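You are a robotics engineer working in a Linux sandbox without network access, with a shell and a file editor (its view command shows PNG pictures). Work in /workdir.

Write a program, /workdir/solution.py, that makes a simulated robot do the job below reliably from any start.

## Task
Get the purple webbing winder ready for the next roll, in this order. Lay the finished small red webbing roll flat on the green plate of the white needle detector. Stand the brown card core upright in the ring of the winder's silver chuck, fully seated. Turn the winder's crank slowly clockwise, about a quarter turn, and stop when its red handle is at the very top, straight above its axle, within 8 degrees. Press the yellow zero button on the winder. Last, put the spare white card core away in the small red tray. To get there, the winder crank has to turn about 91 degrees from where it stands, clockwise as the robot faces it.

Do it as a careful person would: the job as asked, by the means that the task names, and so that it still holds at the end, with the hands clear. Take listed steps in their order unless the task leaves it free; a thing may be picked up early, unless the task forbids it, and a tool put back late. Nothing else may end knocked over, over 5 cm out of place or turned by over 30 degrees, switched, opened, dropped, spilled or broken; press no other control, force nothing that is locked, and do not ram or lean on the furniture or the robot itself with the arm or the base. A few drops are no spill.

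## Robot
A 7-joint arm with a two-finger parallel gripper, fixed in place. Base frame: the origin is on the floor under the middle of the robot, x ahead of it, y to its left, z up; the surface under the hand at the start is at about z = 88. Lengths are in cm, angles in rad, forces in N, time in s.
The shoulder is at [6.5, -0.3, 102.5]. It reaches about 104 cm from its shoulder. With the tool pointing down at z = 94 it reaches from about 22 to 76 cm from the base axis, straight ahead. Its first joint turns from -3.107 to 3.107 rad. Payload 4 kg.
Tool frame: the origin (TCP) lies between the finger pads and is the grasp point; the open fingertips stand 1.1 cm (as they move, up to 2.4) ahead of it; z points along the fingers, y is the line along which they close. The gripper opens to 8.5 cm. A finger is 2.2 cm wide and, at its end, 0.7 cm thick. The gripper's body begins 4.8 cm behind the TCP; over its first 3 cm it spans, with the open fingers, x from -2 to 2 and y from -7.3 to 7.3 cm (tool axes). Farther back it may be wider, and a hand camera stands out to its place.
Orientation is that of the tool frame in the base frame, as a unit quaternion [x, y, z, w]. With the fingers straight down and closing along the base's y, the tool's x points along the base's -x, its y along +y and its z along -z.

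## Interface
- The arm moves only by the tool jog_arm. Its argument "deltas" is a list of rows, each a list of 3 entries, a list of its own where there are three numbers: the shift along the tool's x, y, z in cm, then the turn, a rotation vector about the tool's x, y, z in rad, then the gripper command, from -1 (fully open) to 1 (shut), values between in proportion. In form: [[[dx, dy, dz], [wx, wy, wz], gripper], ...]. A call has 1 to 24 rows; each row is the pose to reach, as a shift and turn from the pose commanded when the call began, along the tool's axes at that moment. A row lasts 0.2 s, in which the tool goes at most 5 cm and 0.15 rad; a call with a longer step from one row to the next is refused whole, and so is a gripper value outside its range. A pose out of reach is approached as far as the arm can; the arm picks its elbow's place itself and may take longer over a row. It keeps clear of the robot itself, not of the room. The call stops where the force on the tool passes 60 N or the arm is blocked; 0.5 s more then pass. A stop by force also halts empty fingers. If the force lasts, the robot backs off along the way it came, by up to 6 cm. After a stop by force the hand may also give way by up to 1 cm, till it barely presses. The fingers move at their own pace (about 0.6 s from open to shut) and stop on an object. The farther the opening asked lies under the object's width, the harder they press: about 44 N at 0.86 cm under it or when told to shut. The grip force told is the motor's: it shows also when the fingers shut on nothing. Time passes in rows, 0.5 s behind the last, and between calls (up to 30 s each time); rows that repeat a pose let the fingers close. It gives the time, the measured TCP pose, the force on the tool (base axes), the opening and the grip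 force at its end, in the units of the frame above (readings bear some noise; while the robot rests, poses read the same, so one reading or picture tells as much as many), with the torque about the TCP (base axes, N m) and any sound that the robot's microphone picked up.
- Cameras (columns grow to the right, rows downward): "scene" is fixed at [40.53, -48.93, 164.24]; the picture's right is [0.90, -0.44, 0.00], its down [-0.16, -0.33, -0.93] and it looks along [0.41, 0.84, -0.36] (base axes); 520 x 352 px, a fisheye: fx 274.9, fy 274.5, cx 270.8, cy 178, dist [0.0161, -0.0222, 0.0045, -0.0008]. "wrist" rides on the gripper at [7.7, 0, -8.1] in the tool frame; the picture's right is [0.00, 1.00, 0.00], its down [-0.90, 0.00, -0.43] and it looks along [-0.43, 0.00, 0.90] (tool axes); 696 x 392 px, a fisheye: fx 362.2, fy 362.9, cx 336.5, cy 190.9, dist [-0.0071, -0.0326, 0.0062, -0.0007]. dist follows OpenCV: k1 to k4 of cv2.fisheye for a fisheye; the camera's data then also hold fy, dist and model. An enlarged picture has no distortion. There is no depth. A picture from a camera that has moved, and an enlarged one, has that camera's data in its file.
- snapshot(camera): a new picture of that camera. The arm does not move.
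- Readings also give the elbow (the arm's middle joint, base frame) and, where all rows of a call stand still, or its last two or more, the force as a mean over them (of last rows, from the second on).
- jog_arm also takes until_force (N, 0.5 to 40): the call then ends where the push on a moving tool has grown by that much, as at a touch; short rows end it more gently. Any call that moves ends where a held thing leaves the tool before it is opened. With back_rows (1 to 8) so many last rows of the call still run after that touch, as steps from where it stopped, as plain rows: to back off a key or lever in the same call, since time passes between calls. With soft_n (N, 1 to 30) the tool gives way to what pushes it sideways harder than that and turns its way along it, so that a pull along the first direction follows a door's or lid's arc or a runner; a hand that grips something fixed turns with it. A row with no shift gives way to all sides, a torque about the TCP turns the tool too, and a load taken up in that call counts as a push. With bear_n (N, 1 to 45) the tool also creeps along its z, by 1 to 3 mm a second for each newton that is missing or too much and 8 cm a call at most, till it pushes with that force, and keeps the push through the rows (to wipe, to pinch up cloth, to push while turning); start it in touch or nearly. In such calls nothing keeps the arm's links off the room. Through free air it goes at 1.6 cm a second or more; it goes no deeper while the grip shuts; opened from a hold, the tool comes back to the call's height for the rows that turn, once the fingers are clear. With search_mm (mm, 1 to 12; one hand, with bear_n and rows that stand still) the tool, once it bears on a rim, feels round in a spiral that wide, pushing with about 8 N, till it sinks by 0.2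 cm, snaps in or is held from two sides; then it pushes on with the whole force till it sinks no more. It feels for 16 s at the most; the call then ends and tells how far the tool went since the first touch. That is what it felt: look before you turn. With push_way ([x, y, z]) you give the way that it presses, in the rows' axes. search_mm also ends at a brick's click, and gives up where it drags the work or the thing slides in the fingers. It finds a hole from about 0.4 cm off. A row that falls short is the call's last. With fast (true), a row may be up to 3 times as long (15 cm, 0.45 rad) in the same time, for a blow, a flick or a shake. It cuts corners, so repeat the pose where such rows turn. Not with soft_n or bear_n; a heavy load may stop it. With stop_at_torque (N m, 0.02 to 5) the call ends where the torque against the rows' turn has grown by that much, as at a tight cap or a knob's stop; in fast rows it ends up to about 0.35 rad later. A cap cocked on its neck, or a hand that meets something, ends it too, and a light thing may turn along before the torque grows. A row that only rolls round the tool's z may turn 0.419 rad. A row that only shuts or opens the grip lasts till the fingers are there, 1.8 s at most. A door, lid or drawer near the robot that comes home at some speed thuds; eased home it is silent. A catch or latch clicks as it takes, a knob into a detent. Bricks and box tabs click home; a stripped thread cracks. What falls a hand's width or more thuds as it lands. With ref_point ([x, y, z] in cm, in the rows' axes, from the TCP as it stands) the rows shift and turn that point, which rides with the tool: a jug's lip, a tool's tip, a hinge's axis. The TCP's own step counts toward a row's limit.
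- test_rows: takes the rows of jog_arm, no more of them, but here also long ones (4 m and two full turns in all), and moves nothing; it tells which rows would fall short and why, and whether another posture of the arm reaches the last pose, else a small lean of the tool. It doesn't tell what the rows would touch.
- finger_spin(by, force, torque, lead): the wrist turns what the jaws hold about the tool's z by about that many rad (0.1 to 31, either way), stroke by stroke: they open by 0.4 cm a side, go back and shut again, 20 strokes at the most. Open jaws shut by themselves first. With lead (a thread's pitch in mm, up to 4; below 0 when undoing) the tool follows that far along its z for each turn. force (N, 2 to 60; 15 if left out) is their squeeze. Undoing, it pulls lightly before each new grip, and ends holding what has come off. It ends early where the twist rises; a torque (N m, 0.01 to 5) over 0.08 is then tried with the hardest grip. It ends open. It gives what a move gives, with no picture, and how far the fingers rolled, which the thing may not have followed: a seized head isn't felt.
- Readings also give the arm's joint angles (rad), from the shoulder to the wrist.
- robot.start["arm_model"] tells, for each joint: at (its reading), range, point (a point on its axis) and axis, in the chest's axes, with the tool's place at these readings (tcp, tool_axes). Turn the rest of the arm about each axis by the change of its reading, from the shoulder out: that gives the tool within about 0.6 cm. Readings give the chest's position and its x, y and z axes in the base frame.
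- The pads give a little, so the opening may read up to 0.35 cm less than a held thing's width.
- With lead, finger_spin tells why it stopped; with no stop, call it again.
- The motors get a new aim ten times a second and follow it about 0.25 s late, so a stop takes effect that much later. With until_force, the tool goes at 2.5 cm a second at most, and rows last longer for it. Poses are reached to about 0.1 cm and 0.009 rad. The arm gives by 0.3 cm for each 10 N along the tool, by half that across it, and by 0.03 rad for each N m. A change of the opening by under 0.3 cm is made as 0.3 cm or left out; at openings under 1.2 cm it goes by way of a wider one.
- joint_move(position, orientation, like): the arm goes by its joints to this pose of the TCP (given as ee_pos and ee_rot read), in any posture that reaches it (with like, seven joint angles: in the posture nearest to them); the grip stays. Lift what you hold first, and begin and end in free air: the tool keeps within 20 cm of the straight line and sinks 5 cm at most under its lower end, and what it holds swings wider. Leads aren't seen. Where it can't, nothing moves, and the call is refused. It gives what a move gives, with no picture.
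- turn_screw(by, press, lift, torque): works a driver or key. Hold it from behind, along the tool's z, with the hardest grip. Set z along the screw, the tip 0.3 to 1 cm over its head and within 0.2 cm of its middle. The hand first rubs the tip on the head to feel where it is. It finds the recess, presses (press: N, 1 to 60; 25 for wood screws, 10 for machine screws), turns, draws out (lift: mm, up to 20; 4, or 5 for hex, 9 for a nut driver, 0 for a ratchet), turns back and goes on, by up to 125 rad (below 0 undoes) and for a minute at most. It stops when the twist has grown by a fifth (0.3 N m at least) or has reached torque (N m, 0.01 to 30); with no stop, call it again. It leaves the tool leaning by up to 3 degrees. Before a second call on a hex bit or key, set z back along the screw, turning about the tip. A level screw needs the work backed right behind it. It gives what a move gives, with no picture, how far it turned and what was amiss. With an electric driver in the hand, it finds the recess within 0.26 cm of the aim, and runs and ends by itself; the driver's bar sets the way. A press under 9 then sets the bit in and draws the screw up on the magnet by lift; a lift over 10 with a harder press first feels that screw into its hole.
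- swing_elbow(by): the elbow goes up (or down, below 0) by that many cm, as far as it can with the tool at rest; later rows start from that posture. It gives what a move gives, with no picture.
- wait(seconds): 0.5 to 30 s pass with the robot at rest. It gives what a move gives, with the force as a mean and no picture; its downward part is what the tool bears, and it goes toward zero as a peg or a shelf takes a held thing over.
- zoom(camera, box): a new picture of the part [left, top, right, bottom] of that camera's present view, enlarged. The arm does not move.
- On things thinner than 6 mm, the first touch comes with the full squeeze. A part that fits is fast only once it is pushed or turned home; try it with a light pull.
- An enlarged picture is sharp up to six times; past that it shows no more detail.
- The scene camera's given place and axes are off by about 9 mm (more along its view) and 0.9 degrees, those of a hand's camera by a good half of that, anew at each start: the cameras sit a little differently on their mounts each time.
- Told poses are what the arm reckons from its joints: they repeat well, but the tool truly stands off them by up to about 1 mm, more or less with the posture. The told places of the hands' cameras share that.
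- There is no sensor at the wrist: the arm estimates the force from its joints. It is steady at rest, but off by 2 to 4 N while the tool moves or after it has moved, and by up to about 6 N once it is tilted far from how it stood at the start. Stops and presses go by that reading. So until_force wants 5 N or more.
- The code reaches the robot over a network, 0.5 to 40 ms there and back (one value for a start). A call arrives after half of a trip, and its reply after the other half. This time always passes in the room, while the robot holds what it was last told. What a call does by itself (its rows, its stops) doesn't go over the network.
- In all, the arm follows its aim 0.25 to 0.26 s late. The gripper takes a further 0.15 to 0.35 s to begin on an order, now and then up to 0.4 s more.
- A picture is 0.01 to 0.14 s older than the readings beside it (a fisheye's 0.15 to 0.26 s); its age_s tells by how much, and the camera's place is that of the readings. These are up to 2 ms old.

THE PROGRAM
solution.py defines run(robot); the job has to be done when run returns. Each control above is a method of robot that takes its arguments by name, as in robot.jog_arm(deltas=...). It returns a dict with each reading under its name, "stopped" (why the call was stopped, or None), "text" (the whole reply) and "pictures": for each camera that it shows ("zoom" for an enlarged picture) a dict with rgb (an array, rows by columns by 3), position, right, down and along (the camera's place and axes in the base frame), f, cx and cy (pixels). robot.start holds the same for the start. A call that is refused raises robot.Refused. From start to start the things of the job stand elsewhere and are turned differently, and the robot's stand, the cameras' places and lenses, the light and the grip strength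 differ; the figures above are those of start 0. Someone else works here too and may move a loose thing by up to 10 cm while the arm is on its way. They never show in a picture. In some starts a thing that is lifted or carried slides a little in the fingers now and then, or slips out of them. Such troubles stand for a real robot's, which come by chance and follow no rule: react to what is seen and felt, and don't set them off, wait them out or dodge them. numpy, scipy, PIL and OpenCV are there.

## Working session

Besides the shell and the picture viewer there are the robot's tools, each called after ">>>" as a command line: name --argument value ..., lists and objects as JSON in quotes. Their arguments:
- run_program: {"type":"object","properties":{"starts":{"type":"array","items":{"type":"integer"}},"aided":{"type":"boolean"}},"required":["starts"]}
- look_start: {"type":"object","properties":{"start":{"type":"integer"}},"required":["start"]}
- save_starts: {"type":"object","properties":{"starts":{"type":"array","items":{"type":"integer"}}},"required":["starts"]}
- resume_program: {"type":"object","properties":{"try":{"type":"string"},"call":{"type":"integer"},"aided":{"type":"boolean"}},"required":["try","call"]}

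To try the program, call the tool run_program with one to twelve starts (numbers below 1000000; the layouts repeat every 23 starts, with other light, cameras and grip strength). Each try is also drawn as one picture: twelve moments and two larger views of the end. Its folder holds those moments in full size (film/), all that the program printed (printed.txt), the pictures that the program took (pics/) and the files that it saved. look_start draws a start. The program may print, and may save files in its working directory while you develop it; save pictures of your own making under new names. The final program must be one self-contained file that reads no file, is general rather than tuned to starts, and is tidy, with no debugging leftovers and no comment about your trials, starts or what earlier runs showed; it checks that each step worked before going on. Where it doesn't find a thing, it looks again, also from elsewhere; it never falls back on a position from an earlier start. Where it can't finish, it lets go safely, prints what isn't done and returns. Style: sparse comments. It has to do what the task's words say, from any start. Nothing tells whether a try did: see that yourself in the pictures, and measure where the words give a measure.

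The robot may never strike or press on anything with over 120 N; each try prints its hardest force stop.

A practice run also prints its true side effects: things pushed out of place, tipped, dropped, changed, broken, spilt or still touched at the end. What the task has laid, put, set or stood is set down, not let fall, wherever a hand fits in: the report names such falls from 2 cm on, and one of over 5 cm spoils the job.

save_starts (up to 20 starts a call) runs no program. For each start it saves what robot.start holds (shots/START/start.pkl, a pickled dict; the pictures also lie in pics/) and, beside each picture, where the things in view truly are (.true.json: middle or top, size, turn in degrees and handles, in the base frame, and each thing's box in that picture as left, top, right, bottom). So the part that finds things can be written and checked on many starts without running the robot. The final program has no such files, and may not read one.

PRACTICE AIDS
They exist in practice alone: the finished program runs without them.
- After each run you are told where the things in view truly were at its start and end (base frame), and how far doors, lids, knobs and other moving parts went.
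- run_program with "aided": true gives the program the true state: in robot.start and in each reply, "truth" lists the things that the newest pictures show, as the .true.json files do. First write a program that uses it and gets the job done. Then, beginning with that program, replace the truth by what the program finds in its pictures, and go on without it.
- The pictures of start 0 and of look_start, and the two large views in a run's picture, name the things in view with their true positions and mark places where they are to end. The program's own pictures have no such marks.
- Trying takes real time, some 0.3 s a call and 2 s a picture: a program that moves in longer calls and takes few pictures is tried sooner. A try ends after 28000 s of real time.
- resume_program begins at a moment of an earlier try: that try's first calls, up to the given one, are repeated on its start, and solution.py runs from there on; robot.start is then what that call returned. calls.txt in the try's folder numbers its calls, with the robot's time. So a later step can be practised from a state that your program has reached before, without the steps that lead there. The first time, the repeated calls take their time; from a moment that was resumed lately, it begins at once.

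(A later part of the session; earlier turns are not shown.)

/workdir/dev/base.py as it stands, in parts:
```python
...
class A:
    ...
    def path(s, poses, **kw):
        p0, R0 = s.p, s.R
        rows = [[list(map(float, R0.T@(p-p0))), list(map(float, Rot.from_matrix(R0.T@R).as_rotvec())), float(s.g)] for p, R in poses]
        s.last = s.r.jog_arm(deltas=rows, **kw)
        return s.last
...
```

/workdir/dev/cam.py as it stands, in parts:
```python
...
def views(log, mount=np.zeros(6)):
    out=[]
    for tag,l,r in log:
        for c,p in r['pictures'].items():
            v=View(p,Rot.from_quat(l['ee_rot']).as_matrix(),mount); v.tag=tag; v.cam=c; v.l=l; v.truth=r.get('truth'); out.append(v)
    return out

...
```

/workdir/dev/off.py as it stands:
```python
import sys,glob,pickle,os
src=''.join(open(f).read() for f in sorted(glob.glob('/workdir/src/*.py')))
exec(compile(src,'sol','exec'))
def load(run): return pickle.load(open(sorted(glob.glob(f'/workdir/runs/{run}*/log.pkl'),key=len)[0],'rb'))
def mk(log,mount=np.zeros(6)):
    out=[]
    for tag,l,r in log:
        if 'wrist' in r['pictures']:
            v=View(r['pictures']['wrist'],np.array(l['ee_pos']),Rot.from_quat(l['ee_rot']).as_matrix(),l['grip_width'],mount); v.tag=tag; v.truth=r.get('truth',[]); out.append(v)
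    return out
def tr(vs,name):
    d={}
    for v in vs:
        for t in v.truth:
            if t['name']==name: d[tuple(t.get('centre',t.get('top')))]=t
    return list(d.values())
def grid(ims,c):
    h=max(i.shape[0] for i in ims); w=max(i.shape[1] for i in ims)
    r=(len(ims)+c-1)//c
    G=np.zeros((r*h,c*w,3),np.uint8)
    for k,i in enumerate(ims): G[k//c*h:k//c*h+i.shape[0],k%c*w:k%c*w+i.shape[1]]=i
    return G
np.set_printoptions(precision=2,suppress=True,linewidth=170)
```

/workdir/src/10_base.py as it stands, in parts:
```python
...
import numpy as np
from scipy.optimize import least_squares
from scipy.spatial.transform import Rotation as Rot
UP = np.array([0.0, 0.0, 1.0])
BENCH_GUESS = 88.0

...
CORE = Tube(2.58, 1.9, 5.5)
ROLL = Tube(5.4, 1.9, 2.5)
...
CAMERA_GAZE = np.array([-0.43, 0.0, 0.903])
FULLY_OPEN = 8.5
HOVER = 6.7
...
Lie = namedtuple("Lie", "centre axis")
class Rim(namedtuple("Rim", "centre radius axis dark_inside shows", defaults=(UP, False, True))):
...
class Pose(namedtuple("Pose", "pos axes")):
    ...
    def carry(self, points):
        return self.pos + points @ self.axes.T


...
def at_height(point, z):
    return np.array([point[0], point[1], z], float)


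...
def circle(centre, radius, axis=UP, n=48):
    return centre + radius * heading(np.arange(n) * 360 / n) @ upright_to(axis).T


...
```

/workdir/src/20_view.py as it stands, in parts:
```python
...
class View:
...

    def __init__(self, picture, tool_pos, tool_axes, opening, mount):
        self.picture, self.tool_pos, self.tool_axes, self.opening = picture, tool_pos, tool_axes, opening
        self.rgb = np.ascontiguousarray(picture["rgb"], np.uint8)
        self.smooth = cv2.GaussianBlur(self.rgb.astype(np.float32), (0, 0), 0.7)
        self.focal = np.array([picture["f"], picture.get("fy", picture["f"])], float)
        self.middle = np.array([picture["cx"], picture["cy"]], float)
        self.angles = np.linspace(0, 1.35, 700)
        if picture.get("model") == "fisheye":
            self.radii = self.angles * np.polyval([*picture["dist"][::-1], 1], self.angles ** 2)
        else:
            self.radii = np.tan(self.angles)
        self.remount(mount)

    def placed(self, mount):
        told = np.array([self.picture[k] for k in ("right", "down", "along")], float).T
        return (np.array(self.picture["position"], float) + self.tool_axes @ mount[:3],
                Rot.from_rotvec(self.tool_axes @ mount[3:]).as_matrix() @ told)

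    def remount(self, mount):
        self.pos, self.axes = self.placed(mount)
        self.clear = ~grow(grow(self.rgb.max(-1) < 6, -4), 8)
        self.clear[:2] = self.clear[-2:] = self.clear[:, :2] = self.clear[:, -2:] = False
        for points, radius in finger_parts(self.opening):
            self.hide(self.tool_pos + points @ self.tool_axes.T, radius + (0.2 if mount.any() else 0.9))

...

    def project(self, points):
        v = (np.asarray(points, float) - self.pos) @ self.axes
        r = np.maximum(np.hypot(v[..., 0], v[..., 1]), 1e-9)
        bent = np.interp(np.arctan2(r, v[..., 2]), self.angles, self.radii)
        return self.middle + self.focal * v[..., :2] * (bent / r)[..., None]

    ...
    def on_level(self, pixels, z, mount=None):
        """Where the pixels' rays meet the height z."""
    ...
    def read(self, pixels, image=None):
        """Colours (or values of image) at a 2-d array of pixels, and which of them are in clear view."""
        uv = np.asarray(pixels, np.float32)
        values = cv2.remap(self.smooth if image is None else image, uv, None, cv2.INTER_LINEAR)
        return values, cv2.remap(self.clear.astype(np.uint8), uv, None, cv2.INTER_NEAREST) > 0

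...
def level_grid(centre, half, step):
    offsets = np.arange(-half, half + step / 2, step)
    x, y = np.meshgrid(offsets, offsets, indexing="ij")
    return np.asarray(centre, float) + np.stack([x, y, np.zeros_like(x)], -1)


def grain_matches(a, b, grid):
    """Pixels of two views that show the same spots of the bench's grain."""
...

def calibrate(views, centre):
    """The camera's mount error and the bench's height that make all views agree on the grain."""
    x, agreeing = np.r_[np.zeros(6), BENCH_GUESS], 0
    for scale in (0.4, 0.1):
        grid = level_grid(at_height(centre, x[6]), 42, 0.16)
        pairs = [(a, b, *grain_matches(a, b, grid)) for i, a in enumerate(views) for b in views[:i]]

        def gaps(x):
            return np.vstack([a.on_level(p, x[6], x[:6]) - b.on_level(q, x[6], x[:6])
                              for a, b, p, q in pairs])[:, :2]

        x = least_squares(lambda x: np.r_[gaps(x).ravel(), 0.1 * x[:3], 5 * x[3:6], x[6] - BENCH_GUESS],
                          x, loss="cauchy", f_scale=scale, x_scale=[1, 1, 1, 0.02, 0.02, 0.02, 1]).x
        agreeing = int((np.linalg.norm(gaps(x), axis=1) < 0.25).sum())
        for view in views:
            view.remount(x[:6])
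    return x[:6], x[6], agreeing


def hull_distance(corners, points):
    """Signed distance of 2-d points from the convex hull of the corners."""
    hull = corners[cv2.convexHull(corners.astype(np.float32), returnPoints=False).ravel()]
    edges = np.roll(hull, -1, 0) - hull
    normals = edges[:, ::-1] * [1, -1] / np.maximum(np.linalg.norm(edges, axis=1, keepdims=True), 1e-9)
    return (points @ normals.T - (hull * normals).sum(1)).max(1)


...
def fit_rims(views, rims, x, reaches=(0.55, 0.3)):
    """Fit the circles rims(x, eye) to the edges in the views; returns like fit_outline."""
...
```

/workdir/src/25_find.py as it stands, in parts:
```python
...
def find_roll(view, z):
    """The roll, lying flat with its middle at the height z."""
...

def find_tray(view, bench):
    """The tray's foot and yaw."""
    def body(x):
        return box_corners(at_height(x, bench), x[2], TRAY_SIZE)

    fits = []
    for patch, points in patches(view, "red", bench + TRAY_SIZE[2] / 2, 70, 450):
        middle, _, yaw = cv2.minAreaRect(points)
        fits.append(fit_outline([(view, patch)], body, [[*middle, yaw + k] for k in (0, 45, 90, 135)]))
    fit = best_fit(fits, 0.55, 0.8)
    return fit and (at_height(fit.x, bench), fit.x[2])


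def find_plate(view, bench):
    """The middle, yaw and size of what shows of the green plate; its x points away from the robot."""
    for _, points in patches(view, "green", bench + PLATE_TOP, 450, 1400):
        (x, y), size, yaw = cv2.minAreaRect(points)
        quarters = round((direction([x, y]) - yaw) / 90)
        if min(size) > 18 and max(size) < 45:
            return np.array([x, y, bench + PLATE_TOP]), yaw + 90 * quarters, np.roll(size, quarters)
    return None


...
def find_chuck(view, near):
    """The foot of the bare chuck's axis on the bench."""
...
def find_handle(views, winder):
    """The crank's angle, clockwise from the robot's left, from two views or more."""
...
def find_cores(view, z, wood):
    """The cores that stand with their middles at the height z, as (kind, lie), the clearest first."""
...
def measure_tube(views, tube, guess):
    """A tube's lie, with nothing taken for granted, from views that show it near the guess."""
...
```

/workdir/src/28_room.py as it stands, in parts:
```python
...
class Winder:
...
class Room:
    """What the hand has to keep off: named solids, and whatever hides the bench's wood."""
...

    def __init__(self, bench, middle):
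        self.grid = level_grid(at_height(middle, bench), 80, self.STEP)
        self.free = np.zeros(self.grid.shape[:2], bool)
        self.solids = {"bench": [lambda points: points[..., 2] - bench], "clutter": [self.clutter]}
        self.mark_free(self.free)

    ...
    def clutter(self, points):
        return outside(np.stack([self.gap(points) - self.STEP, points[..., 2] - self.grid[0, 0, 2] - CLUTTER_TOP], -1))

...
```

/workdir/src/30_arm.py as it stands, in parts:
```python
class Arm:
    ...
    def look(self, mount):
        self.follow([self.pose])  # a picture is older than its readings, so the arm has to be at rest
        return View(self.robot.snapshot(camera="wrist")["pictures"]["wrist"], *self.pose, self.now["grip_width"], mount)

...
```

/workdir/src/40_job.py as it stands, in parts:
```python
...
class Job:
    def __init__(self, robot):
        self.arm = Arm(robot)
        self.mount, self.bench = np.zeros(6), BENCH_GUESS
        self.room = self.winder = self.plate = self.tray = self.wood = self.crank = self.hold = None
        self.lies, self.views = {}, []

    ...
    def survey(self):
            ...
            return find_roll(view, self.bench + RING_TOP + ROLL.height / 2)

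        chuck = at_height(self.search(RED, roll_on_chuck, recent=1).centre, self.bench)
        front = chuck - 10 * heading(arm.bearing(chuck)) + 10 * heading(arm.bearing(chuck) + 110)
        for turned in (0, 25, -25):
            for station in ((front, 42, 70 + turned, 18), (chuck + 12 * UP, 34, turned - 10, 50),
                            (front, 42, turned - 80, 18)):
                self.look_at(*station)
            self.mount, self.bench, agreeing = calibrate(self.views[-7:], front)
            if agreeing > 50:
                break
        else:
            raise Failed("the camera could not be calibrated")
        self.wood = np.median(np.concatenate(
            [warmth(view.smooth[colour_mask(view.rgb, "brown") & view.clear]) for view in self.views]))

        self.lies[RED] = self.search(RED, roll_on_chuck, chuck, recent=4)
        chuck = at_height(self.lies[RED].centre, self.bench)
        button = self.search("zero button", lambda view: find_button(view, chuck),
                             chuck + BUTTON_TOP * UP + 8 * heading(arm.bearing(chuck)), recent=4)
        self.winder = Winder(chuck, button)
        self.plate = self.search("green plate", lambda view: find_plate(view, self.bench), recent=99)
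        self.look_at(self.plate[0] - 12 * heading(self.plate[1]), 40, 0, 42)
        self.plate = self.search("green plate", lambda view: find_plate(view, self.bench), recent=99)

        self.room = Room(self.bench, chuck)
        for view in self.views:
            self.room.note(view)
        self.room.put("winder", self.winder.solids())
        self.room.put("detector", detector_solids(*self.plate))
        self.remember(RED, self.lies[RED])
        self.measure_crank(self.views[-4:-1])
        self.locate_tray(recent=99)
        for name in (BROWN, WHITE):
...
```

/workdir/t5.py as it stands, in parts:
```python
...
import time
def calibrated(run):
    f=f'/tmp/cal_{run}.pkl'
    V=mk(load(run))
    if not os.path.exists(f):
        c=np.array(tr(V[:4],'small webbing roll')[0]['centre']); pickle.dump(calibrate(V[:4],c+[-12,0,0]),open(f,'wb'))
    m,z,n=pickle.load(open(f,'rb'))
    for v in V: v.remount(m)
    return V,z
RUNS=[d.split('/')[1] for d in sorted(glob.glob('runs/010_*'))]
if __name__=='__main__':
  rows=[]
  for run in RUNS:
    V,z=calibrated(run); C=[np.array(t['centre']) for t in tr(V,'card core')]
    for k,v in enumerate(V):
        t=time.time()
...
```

View /workdir/v/a.png

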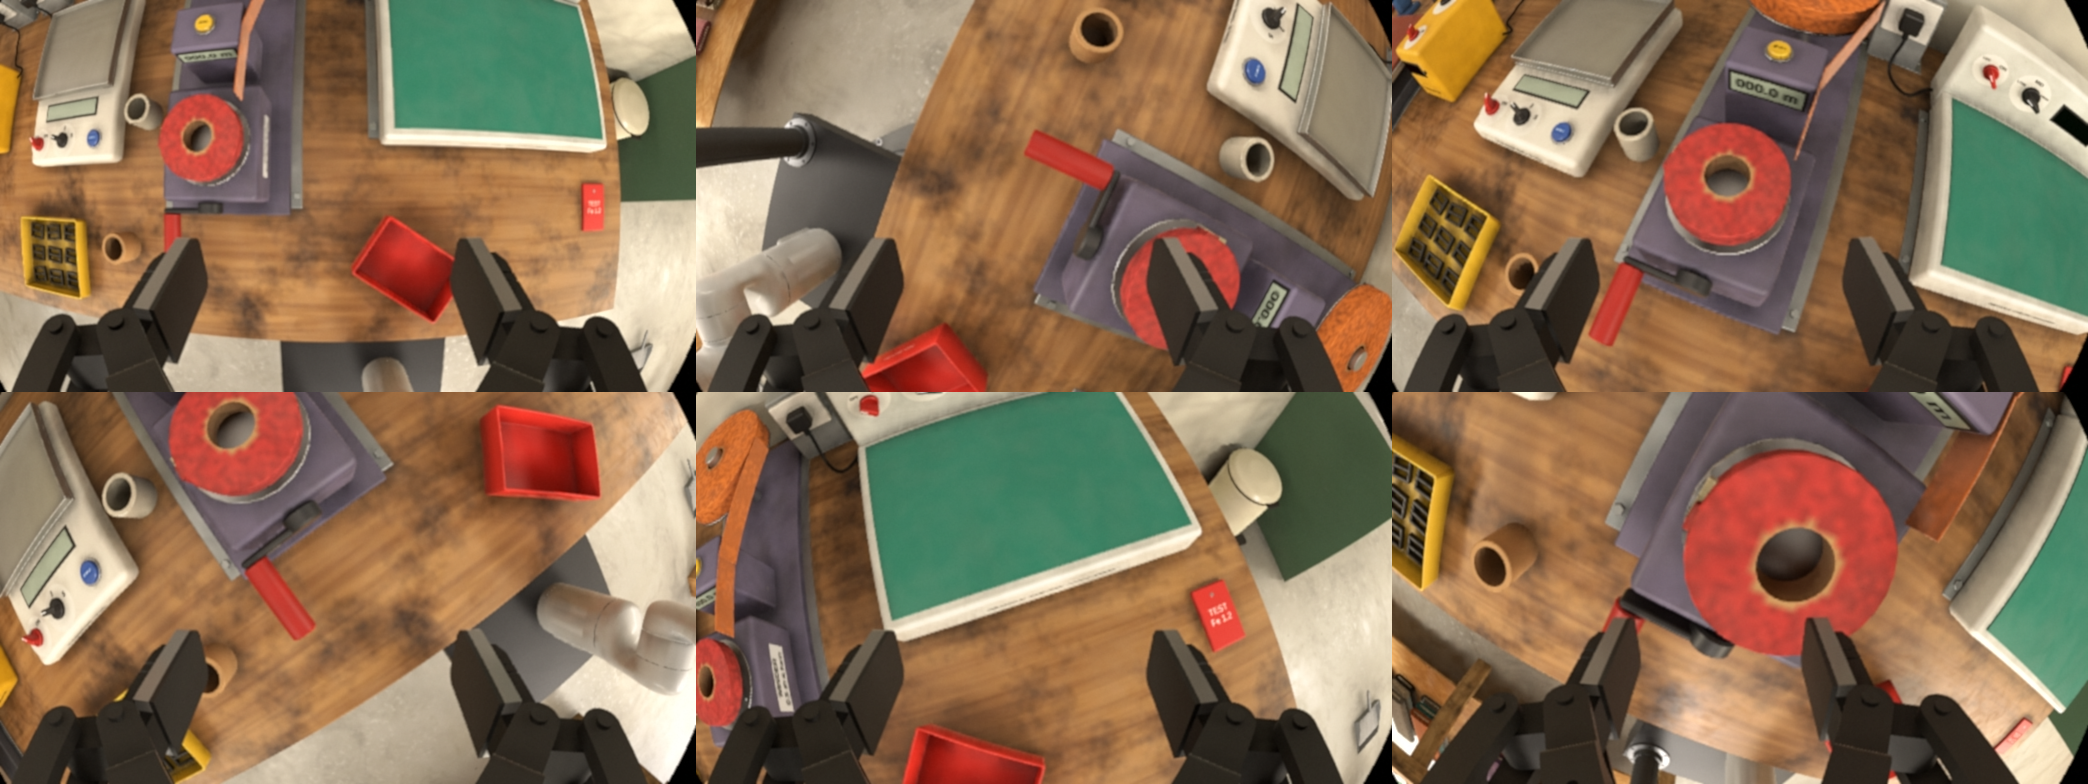

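```bash
cd /workdir && python3 - <<'E'
import re
s=open('src/20_view.py').read()
a=s.index('def calibrate'); b=s.index('def hull_distance')
s=s[:a]+'''def calibrate(views, centre):
    """The camera's mount error that makes the views agree on the grain, and how many spots then do."""
    mount, grid = np.zeros(6), level_grid(at_height(centre, BENCH), 42, 0.16)
    for scale in (0.4, 0.1):
        pairs = [(a, b, *grain_matches(a, b, grid)) for i, a in enumerate(views) for b in views[:i]]

        def gaps(x):
            return np.vstack([a.on_level(p, BENCH, x) - b.on_level(q, BENCH, x) for a, b, p, q in pairs])[:, :2]

        mount = least_squares(lambda x: np.r_[gaps(x).ravel(), 0.1 * x[:3], 5 * x[3:]], mount,
                              loss="cauchy", f_scale=scale, x_scale=[1, 1, 1, 0.02, 0.02, 0.02]).x
        for view in views:
            view.remount(mount)
    return mount, (np.linalg.norm(gaps(mount), axis=1) < 0.25).sum()


'''+s[b:]
open('src/20_view.py','w').write(s)
s=open('src/10_base.py').read().replace("BENCH_GUESS","BENCH"); open('src/10_base.py','w').write(s)
s=open('src/40_job.py').read()
s=s.replace("self.mount, self.bench = np.zeros(6), BENCH_GUESS","self.mount = np.zeros(6)").replace("self.mount, self.bench, agreeing","self.mount, agreeing")
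s=s.replace("view, self.bench)","view)").replace("Room(self.bench, chuck)","Room(chuck)").replace("self.bench","BENCH")
s=s.replace("lambda view: find_plate(view)","find_plate").replace("lambda view: find_tray(view)","find_tray")
open('src/40_job.py','w').write(s)
s=open('src/25_find.py').read().replace("(view, bench)","(view)").replace("x, bench)","x, BENCH)").replace("bench + ","BENCH + "); open('src/25_find.py','w').write(s)
s=open('src/28_room.py').read().replace("self, bench, middle","self, middle").replace("middle, bench)","middle, BENCH)").replace("2] - bench]","2] - BENCH]").replace("self.grid[0, 0, 2]","BENCH"); open('src/28_room.py','w').write(s)
E
cat > t8.py <<'E'
exec(open('dev/off.py').read())
V=mk(load(sys.argv[1])); c=np.array(tr(V[:4],'small webbing roll')[0]['centre'])
for idx in ([0,1,2,3],[0,1,2,3,4],[0,1,2,3,4,5],list(range(9))):
    for v in V: v.remount(np.zeros(6))
    m,n=calibrate([V[i] for i in idx],c+[-12,0,0]); print(idx,m[:3],np.degrees(m[3:]),n)
    for v in V: v.remount(m)
    r=find_roll(V[5],101.85); print('  roll',r.centre-c, measure_tube([V[5]],ROLL,r))
    print('  chuck',find_chuck(V[7],at_height(c,88))-c)
    t=np.array(tr(V[8:9],'card core')[0]['centre']); 
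    for k,l in find_cores(V[8],90.75,1.0): print('  ',k,l.centre-t,measure_tube([V[8]],CORE,l))
    print('  ',measure_tube(V[10:12],CORE,Lie(c+[0,0,.3],UP)),tr(V[10:12],'card core')[0]['centre'],find_handle(V[10:12],Winder(at_height(c,88),c+[15,0,3])))
cv2.imwrite('v/a.png',grid([v.rgb[:,:,::-1] for v in V[6:12]],3))
E
python3 t8.py 011_start4
```

```text
[0, 1, 2, 3] [-0.42  0.36  0.  ] [-0.11 -0.43  0.48] 153
  roll [0.14 0.28 0.05] Lie(centre=array([ 50.92,  27.22, 101.77]), axis=array([0.02, 0.02, 1.  ]))Traceback (most recent call last):
  File "/workdir/t8.py", line 8, in <module>
    print('  chuck',find_chuck(V[7],at_height(c,88))-c)
                    ~~~~~~~~~~~~~~~~~~~~~~~~~~~~~~~~^~
TypeError: unsupported operand type(s) for -: 'NoneType' and 'float'
```

View /workdir/v/a.png

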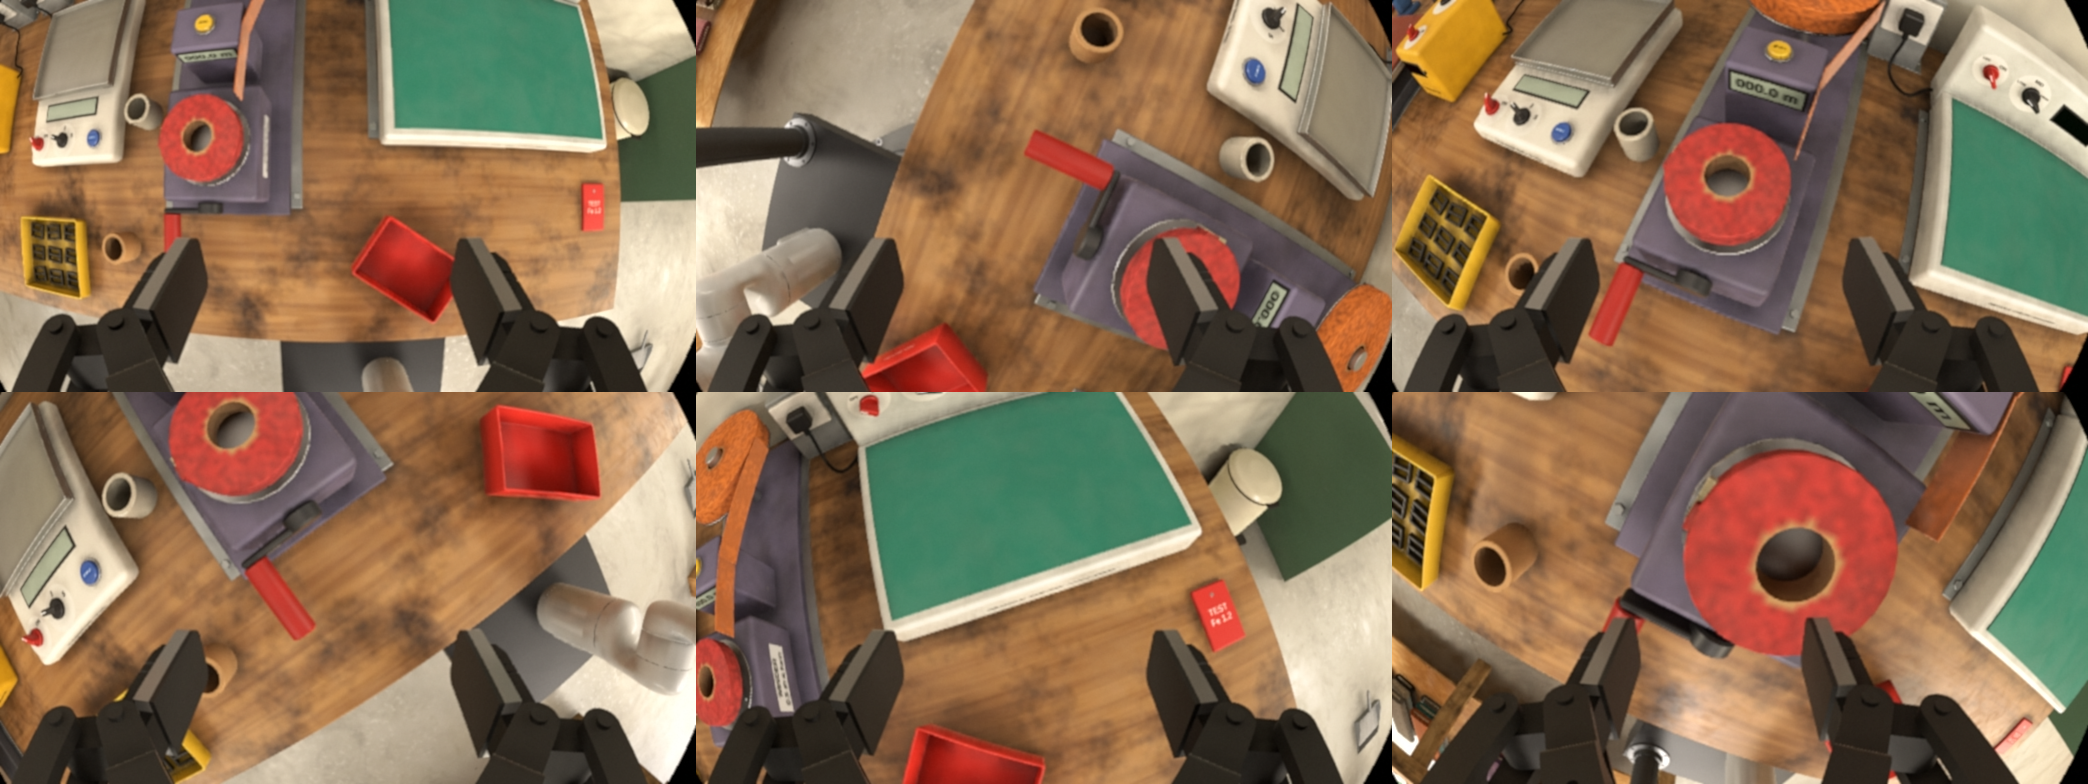

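```bash
cd /workdir && cat > t9.py <<'E'
exec(open('dev/off.py').read())
ims=[]
for run in('010_start4','011_start4','010_start18','010_start9'):
    V=mk(load(run))[:4]
    st=np.stack([v.rgb for v in V]).astype(np.float32)
    ch=(st.max(-1)-st.min(-1)).max(0); 
    a=V[0].rgb[220:392,100:290,::-1]; b=st.max(0).astype(np.uint8)[220:392,100:290,::-1]; c=cv2.cvtColor(np.clip(ch*2.5,0,255).astype(np.uint8),cv2.COLOR_GRAY2BGR)[220:392,100:290]
    ims.append(cv2.resize(np.vstack([a,b,c]),None,fx=2.3,fy=2.3,interpolation=cv2.INTER_CUBIC))
cv2.imwrite('v/a.png',grid(ims,4))
E
python3 t9.py
```

```text
(no output)
```

View /workdir/v/a.png

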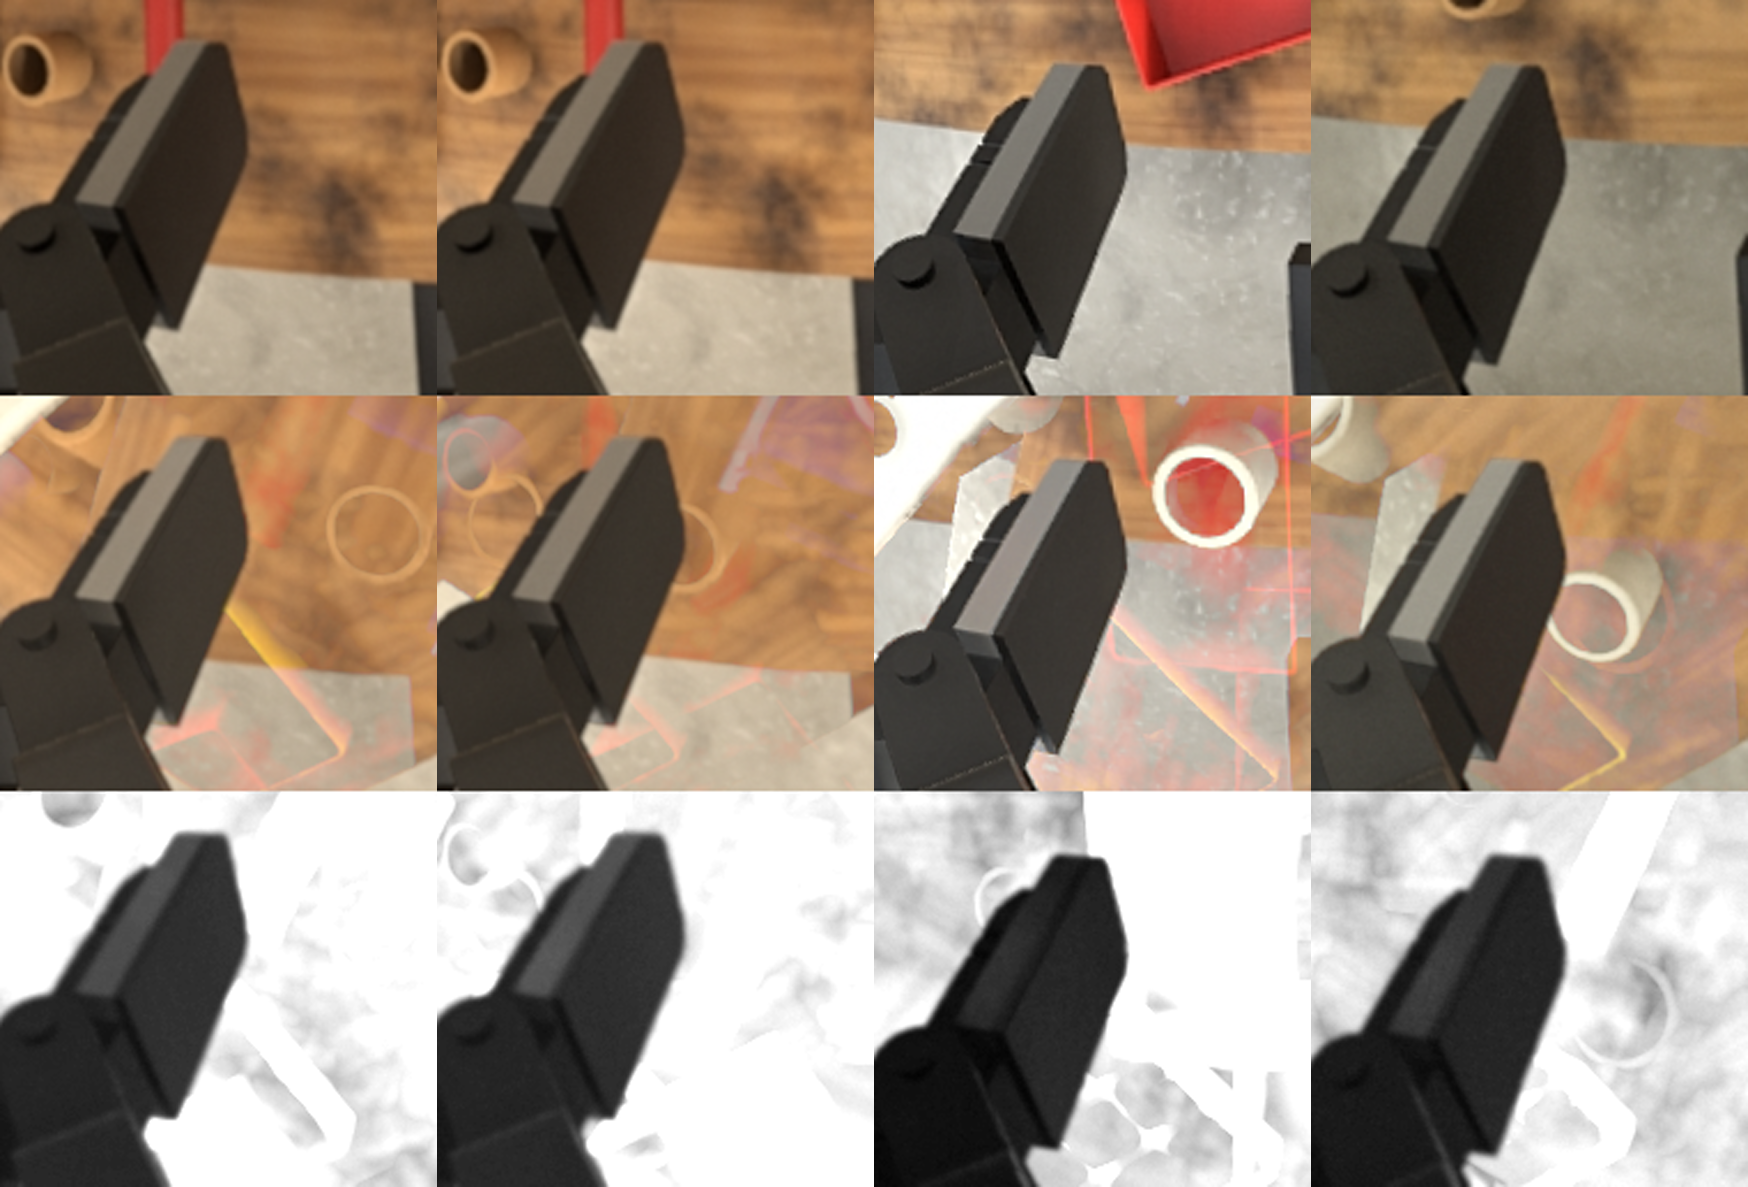

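```bash
cd /workdir && cat > t10.py <<'E'
exec(open('dev/off.py').read())
from scipy.ndimage import map_coordinates
RUNS=[d.split('/')[1] for d in sorted(glob.glob('runs/010_*'))]+['011_start4']
def sil(views):
    chroma=np.max([np.ptp(v.smooth,axis=-1) for v in views],0)
    m=(chroma<0.5*np.median(chroma)).astype(np.uint8)
    return cv2.GaussianBlur(cv2.distanceTransform(1-m,cv2.DIST_L2,5)-cv2.distanceTransform(m,cv2.DIST_L2,5),(0,0),0.8)
def edges(g):
    z1,z2,y0,y1,x3=g
    segs=[((1.0,4.45,z1),(1.0,4.8,z1)),((.6,y0,z2),(-.6,y0,z2)),((x3,y0,0.4),(x3,y0,-2)),((1.1,y1,0.7),(1.1,y1,0.3))]
    P=np.vstack([np.linspace(a,b,6) for a,b in segs]); return np.vstack([P,P*[1,-1,1]])
D=[]
for run in RUNS:
    V=mk(load(run)); S=V[:4]; c=np.array(tr(S,'small webbing roll')[0]['centre'])
    m,n=calibrate(S,c+[-12,0,0]); g=level_grid(at_height(c+[-12,0,0],88),42,.16)
    pairs=[(a,b,*grain_matches(a,b,g)) for i,a in enumerate(S) for b in S[:i]]
    D.append((run,V,m,pairs,sil(S)))
def res(d,x,g):
    run,V,m,pairs,sd=d; v=V[0]
    v.pos,v.axes=v.placed(x)
    uv=v.project(v.tool_pos+edges(g)@v.tool_axes.T)
    return np.vstack([a.on_level(p,88,x)-b.on_level(q,88,x) for a,b,p,q in pairs])[:,:2].ravel(), map_coordinates(sd,uv[:,::-1].T,order=1)
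g0=np.array([1.05,1.1,4.25,5.0,-1.1])
def full(X):
    o=[]
    for i,d in enumerate(D):
        a,b=res(d,X[5+6*i:11+6*i],X[:5]); o+=[a,0.15*b]
    return np.concatenate(o)
X=np.r_[g0,np.concatenate([d[2] for d in D])]
for sc in (.4,.1): X=least_squares(full,X,loss='cauchy',f_scale=sc,x_scale='jac',max_nfev=30).x
print(np.round(X[:5],3).tolist())
for i,d in enumerate(D):
    x=X[5+6*i:11+6*i]; a,b=res(d,x,X[:5]); run,V=d[:2]; S=V[:4]
    for v in V: v.remount(x)
    E=[]; c=np.array(tr(S,'small webbing roll')[0]['centre'])
    for v in S:
        for p in [np.array(t['centre'])+[0,0,2.8] for t in tr(S,'card core')]+[at_height(c,103.1)]:
            f=fit_rims([v],lambda x,e:[Rim(at_height(x,p[2]),x[2],UP,True)],[*p[:2],1.9])
            if f.met>.9 and abs(f.x[2]-1.9)<.15: E.append(f.x-[*p[:2],0])
    print(run,x[:3],np.degrees(x[3:]),'was',d[2][:3],np.degrees(d[2][3:]),'fing',round(b.std(),2),'grain',round(np.median(abs(a)),3),np.mean(E,0),np.std(E,0))
print(X[5:].reshape(-1,6).mean(0))
E
time python3 t10.py
```

```text
[0.864, 1.073, 4.243, 4.841, -1.043]
010_start0 [ 0.57  0.1  -0.82] [ 0.32 -0.1  -0.71] was [ 0.72  0.08 -0.78] [ 0.26 -0.28 -0.64] fing 0.59 grain 0.055 [0.03 0.04 1.89] [0.03 0.04 0.03]
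010_start1 [ 0.14 -0.2   0.25] [-0.35 -0.09  0.8 ] was [ 0.28 -0.07  0.41] [-0.29 -0.33  0.99] fing 0.6 grain 0.044 [ 0.1  -0.04  1.85] [0.05 0.05 0.04]
010_start15 [-0.39 -0.18  0.07] [-0.36 -0.21 -0.46] was [-0.42 -0.06  0.03] [-0.22 -0.16 -0.43] fing 0.49 grain 0.036 [-0.05 -0.09  1.9 ] [0.02 0.04 0.03]
010_start18 [-0.21  0.22  0.14] [ 0.29 -0.52 -0.03] was [-0.32  0.14 -0.01] [ 0.24 -0.32 -0.15] fing 0.55 grain 0.05 [-0.18  0.    1.88] [0.11 0.08 0.02]
010_start20 [-0.32  0.21  0.67] [-0.   -0.65 -0.  ] was [-0.39  0.28  0.63] [ 0.1  -0.54 -0.01] fing 0.49 grain 0.035 [-0.17 -0.01  1.89] [0.03 0.03 0.02]
010_start4 [-0.62  0.45 -0.3 ] [ 0.13 -0.04  0.22] was [-0.63  0.37 -0.36] [0.07 0.01 0.15] fing 0.75 grain 0.048 [-0.    0.15  1.86] [0.02 0.03 0.04]
010_start5 [ 0.39 -0.04 -0.11] [ 0.27 -0.6   0.43] was [ 0.17  0.03 -0.21] [ 0.43 -0.31  0.28] fing 0.41 grain 0.055 [-0.13  0.04  1.88] [0.04 0.03 0.04]
010_start7 [ 0.03 -0.04  0.17] [ 0.05 -0.1   0.05] was [-0.31 -0.08  0.03] [ 0.11  0.33 -0.11] fing 0.54 grain 0.076 [-0.09 -0.02  1.9 ] [0.06 0.06 0.02]
010_start8 [-0.29 -0.57  0.13] [-0.31 -0.4  -0.43] was [-0.29 -0.62  0.15] [-0.37 -0.42 -0.43] fing 0.72 grain 0.033 [-0.02  0.01  1.88] [0.02 0.02 0.03]
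010_start9 [-0.25  0.24  0.38] [ 0.3  -1.04  0.67] was [-0.43  0.44  0.29] [ 0.57 -0.78  0.65] fing 0.89 grain 0.061 [-0.18 -0.09  1.86] [0.07 0.08 0.04]
011_start4 [-0.63  0.45 -0.21] [ 0.08 -0.07  0.33] was [-0.42  0.36  0.  ] [-0.11 -0.43  0.48] fing 0.69 grain 0.093 [0.02 0.07 1.85] [0.08 0.09 0.05]
[-0.14  0.06  0.03  0.   -0.01  0.  ]
real	0m51.529s
user	0m55.740s
sys	0m1.829s
```

```bash
cd /workdir && python3 - <<'E'
s=open('src/20_view.py').read()
a=s.index('def calibrate'); b=s.index('def hull_distance')
s=s[:a]+'''def finger_outline(views):
    """Each pixel's signed distance from the open fingers: they alone are without colour in every view."""
    chroma = np.max([np.ptp(view.smooth, axis=-1) for view in views], 0)
    fingers = (chroma < 0.5 * np.median(chroma)).astype(np.uint8)
    out, inside = (cv2.distanceTransform(mask, cv2.DIST_L2, 5) for mask in (1 - fingers, fingers))
    return cv2.GaussianBlur(out - inside, (0, 0), 0.8)


def calibrate(views, centre):
    """The camera's mount error that fits the fingers' outline and makes the views agree on the grain.

    Also returns whether it does so well.
    """
    mount, grid = np.zeros(6), level_grid(at_height(centre, BENCH), 42, 0.16)
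    outline, pad = finger_outline(views), np.vstack([np.linspace(a, b, 6) for a, b in PAD_EDGES])
    pads = views[0].tool.carry(np.vstack([pad, pad * [1, -1, 1]]))

    def pad_gaps(x):
        return map_coordinates(outline, views[0].project(pads, x)[:, ::-1].T, order=1, mode="nearest")

    def grain_gaps(x):
        return np.vstack([a.on_level(p, BENCH, x) - b.on_level(q, BENCH, x) for a, b, p, q in pairs])[:, :2]

    for stages in (((0, 0.4), (0.05, 0.4)), ((0.15, 0.4), (0.15, 0.1))):
        pairs = [(a, b, *grain_matches(a, b, grid)) for i, a in enumerate(views) for b in views[:i]]
        for weight, scale in stages:
            mount = least_squares(lambda x: np.r_[grain_gaps(x).ravel(), weight * pad_gaps(x), 0.1 * x[:3], 5 * x[3:]],
                                  mount, loss="cauchy", f_scale=scale, x_scale=[1, 1, 1, 0.02, 0.02, 0.02]).x
        for view in views:
            view.remount(mount)
    agreeing = (np.linalg.norm(grain_gaps(mount), axis=1) < 0.3).sum()
    return mount, agreeing > 40 and np.median(abs(pad_gaps(mount))) < 2


'''+s[b:]
s=s.replace('''    def __init__(self, picture, tool_pos, tool_axes, opening, mount):
        self.picture, self.tool_pos, self.tool_axes, self.opening = picture, tool_pos, tool_axes, opening''','''    def __init__(self, picture, tool, opening, mount):
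        self.picture, self.tool, self.opening = picture, tool, opening''')
s=s.replace("self.tool_pos + points @ self.tool_axes.T","self.tool.carry(points)").replace("self.tool_axes","self.tool.axes")
s=s.replace('''    def project(self, points):
        v = (np.asarray(points, float) - self.pos) @ self.axes''','''    def project(self, points, mount=None):
        pos, axes = (self.pos, self.axes) if mount is None else self.placed(mount)
        v = (np.asarray(points, float) - pos) @ axes''')
open('src/20_view.py','w').write(s)
s=open('src/10_base.py').read()
s=s.replace("from scipy.optimize","from scipy.ndimage import map_coordinates\nfrom scipy.optimize")
s=s.replace("FULLY_OPEN = 8.5","""PAD_EDGES = [((1.0, 4.45, 0.87), (1.0, 4.8, 0.87)), ((0.6, 4.245, 1.08), (-0.6, 4.245, 1.08)),
             ((-1.045, 4.245, 0.4), (-1.045, 4.245, -2.0)), ((1.1, 4.84, 0.7), (1.1, 4.84, 0.3))]
FULLY_OPEN = 8.5""")
open('src/10_base.py','w').write(s)
s=open('src/30_arm.py').read().replace("*self.pose, self.now","self.pose, self.now"); open('src/30_arm.py','w').write(s)
s=open('src/40_job.py').read().replace("self.mount, agreeing = ","self.mount, sound = ").replace("if agreeing > 50:","if sound:"); open('src/40_job.py','w').write(s)
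s=open('dev/off.py').read().replace("np.array(l['ee_pos']),Rot.from_quat(l['ee_rot']).as_matrix(),","Pose(np.array(l['ee_pos']),Rot.from_quat(l['ee_rot']).as_matrix()),"); 
s+='''
def calibrated(run):
    f=f'/tmp/cal_{run}.pkl'
    V=mk(load(run))
    if not os.path.exists(f):
        c=find_roll(V[0],101.85).centre; pickle.dump(calibrate(V[:4],c+[-15,3,0]),open(f,'wb'))
    m,ok=pickle.load(open(f,'rb'))
    for v in V: v.remount(m)
    return V,m,ok
def draw(v,P,col=(0,255,0),im=None,k=2):
    if im is None: im=cv2.resize(v.rgb[:,:,::-1],None,fx=k,fy=k,interpolation=cv2.INTER_CUBIC)
    for p in v.project(np.reshape(P,(-1,3))): cv2.circle(im,(int(p[0]*k+(k-1)/2+.5),int(p[1]*k+(k-1)/2+.5)),1,col,-1)
    return im
'''
open('dev/off.py','w').write(s)
E
rm /tmp/cal_*; cat > t8.py <<'E'
exec(open('dev/off.py').read())
for run in [d.split('/')[1] for d in sorted(glob.glob('runs/010_*'))]+['011_start4']:
    V,m,ok=calibrated(run); print(run,m[:3],np.degrees(m[3:]),ok)
c=np.array(tr(V[:4],'small webbing roll')[0]['centre'])
r=find_roll(V[5],101.85); print('  roll',r.centre-c, measure_tube([V[5]],ROLL,r))
print('  chuck',find_chuck(V[7],at_height(c,88)))
t=np.array(tr(V[8:9],'card core')[0]['centre']); print(t)
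for k,l in find_cores(V[8],90.75,1.0): print('  ',k,l.centre,measure_tube([V[8]],CORE,l))
print('  ',measure_tube(V[10:12],CORE,Lie(c+[0,0,.3],UP)),tr(V[10:12],'card core')[0]['centre'],find_handle(V[10:12],Winder(at_height(c,88),c+[15,0,3])))
print('  held',measure_tube(V[9:10],CORE,Lie(np.array(tr(V[9:10],'card core')[0]['centre']),UP)),tr(V[9:10],'card core')[0])
cv2.imwrite('v/a.png',grid([v.rgb[:,:,::-1] for v in V[6:12]],3))
E
python3 t8.py
```

```text
010_start0 [ 0.57  0.11 -0.82] [ 0.32 -0.11 -0.7 ] True
010_start1 [ 0.14 -0.2   0.25] [-0.36 -0.08  0.79] True
010_start15 [-0.39 -0.18  0.07] [-0.35 -0.22 -0.47] True
010_start18 [-0.21  0.22  0.15] [ 0.29 -0.52 -0.04] True
010_start20 [-0.31  0.21  0.67] [ 0.   -0.66 -0.  ] True
010_start4 [-0.62  0.45 -0.3 ] [ 0.13 -0.04  0.23] True
010_start5 [ 0.39 -0.05 -0.1 ] [ 0.27 -0.61  0.41] True
010_start7 [ 0.03 -0.04  0.18] [ 0.05 -0.11  0.06] True
010_start8 [-0.29 -0.57  0.14] [-0.31 -0.4  -0.43] True
010_start9 [-0.25  0.24  0.39] [ 0.31 -1.05  0.68] True
011_start4 [-0.62  0.46 -0.2 ] [ 0.07 -0.09  0.38] True
  roll [0.09 0.15 0.05] Lie(centre=array([ 50.88,  27.12, 101.92]), axis=array([0.02, 0.01, 1.  ]))
  chuck None
[34.9 46.8 90.7]
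   brown core [34.96 46.88 90.75] Lie(centre=array([34.83, 47.15, 90.33]), axis=array([-0.  ,  0.01,  1.  ]))
   white core [58.02 42.87 90.75] Lie(centre=array([58.02, 42.88, 90.78]), axis=array([ 0.  , -0.01,  1.  ]))
   Lie(centre=array([ 50.54,  27.34, 102.26]), axis=array([-0.03,  0.01,  1.  ])) [50.5, 27.2, 105.2] -0.8048672800351006
  held Lie(centre=array([34.98, 46.89, 90.73]), axis=array([-0.01,  0.01,  1.  ])) {'name': 'card core', 'centre': [34.9, 46.8, 90.7], 'size': [5.2, 5.2, 5.5], 'yaw': 138.0, 'tilt': 0, 'foot_top_z': [88.0, 93.5]}
```

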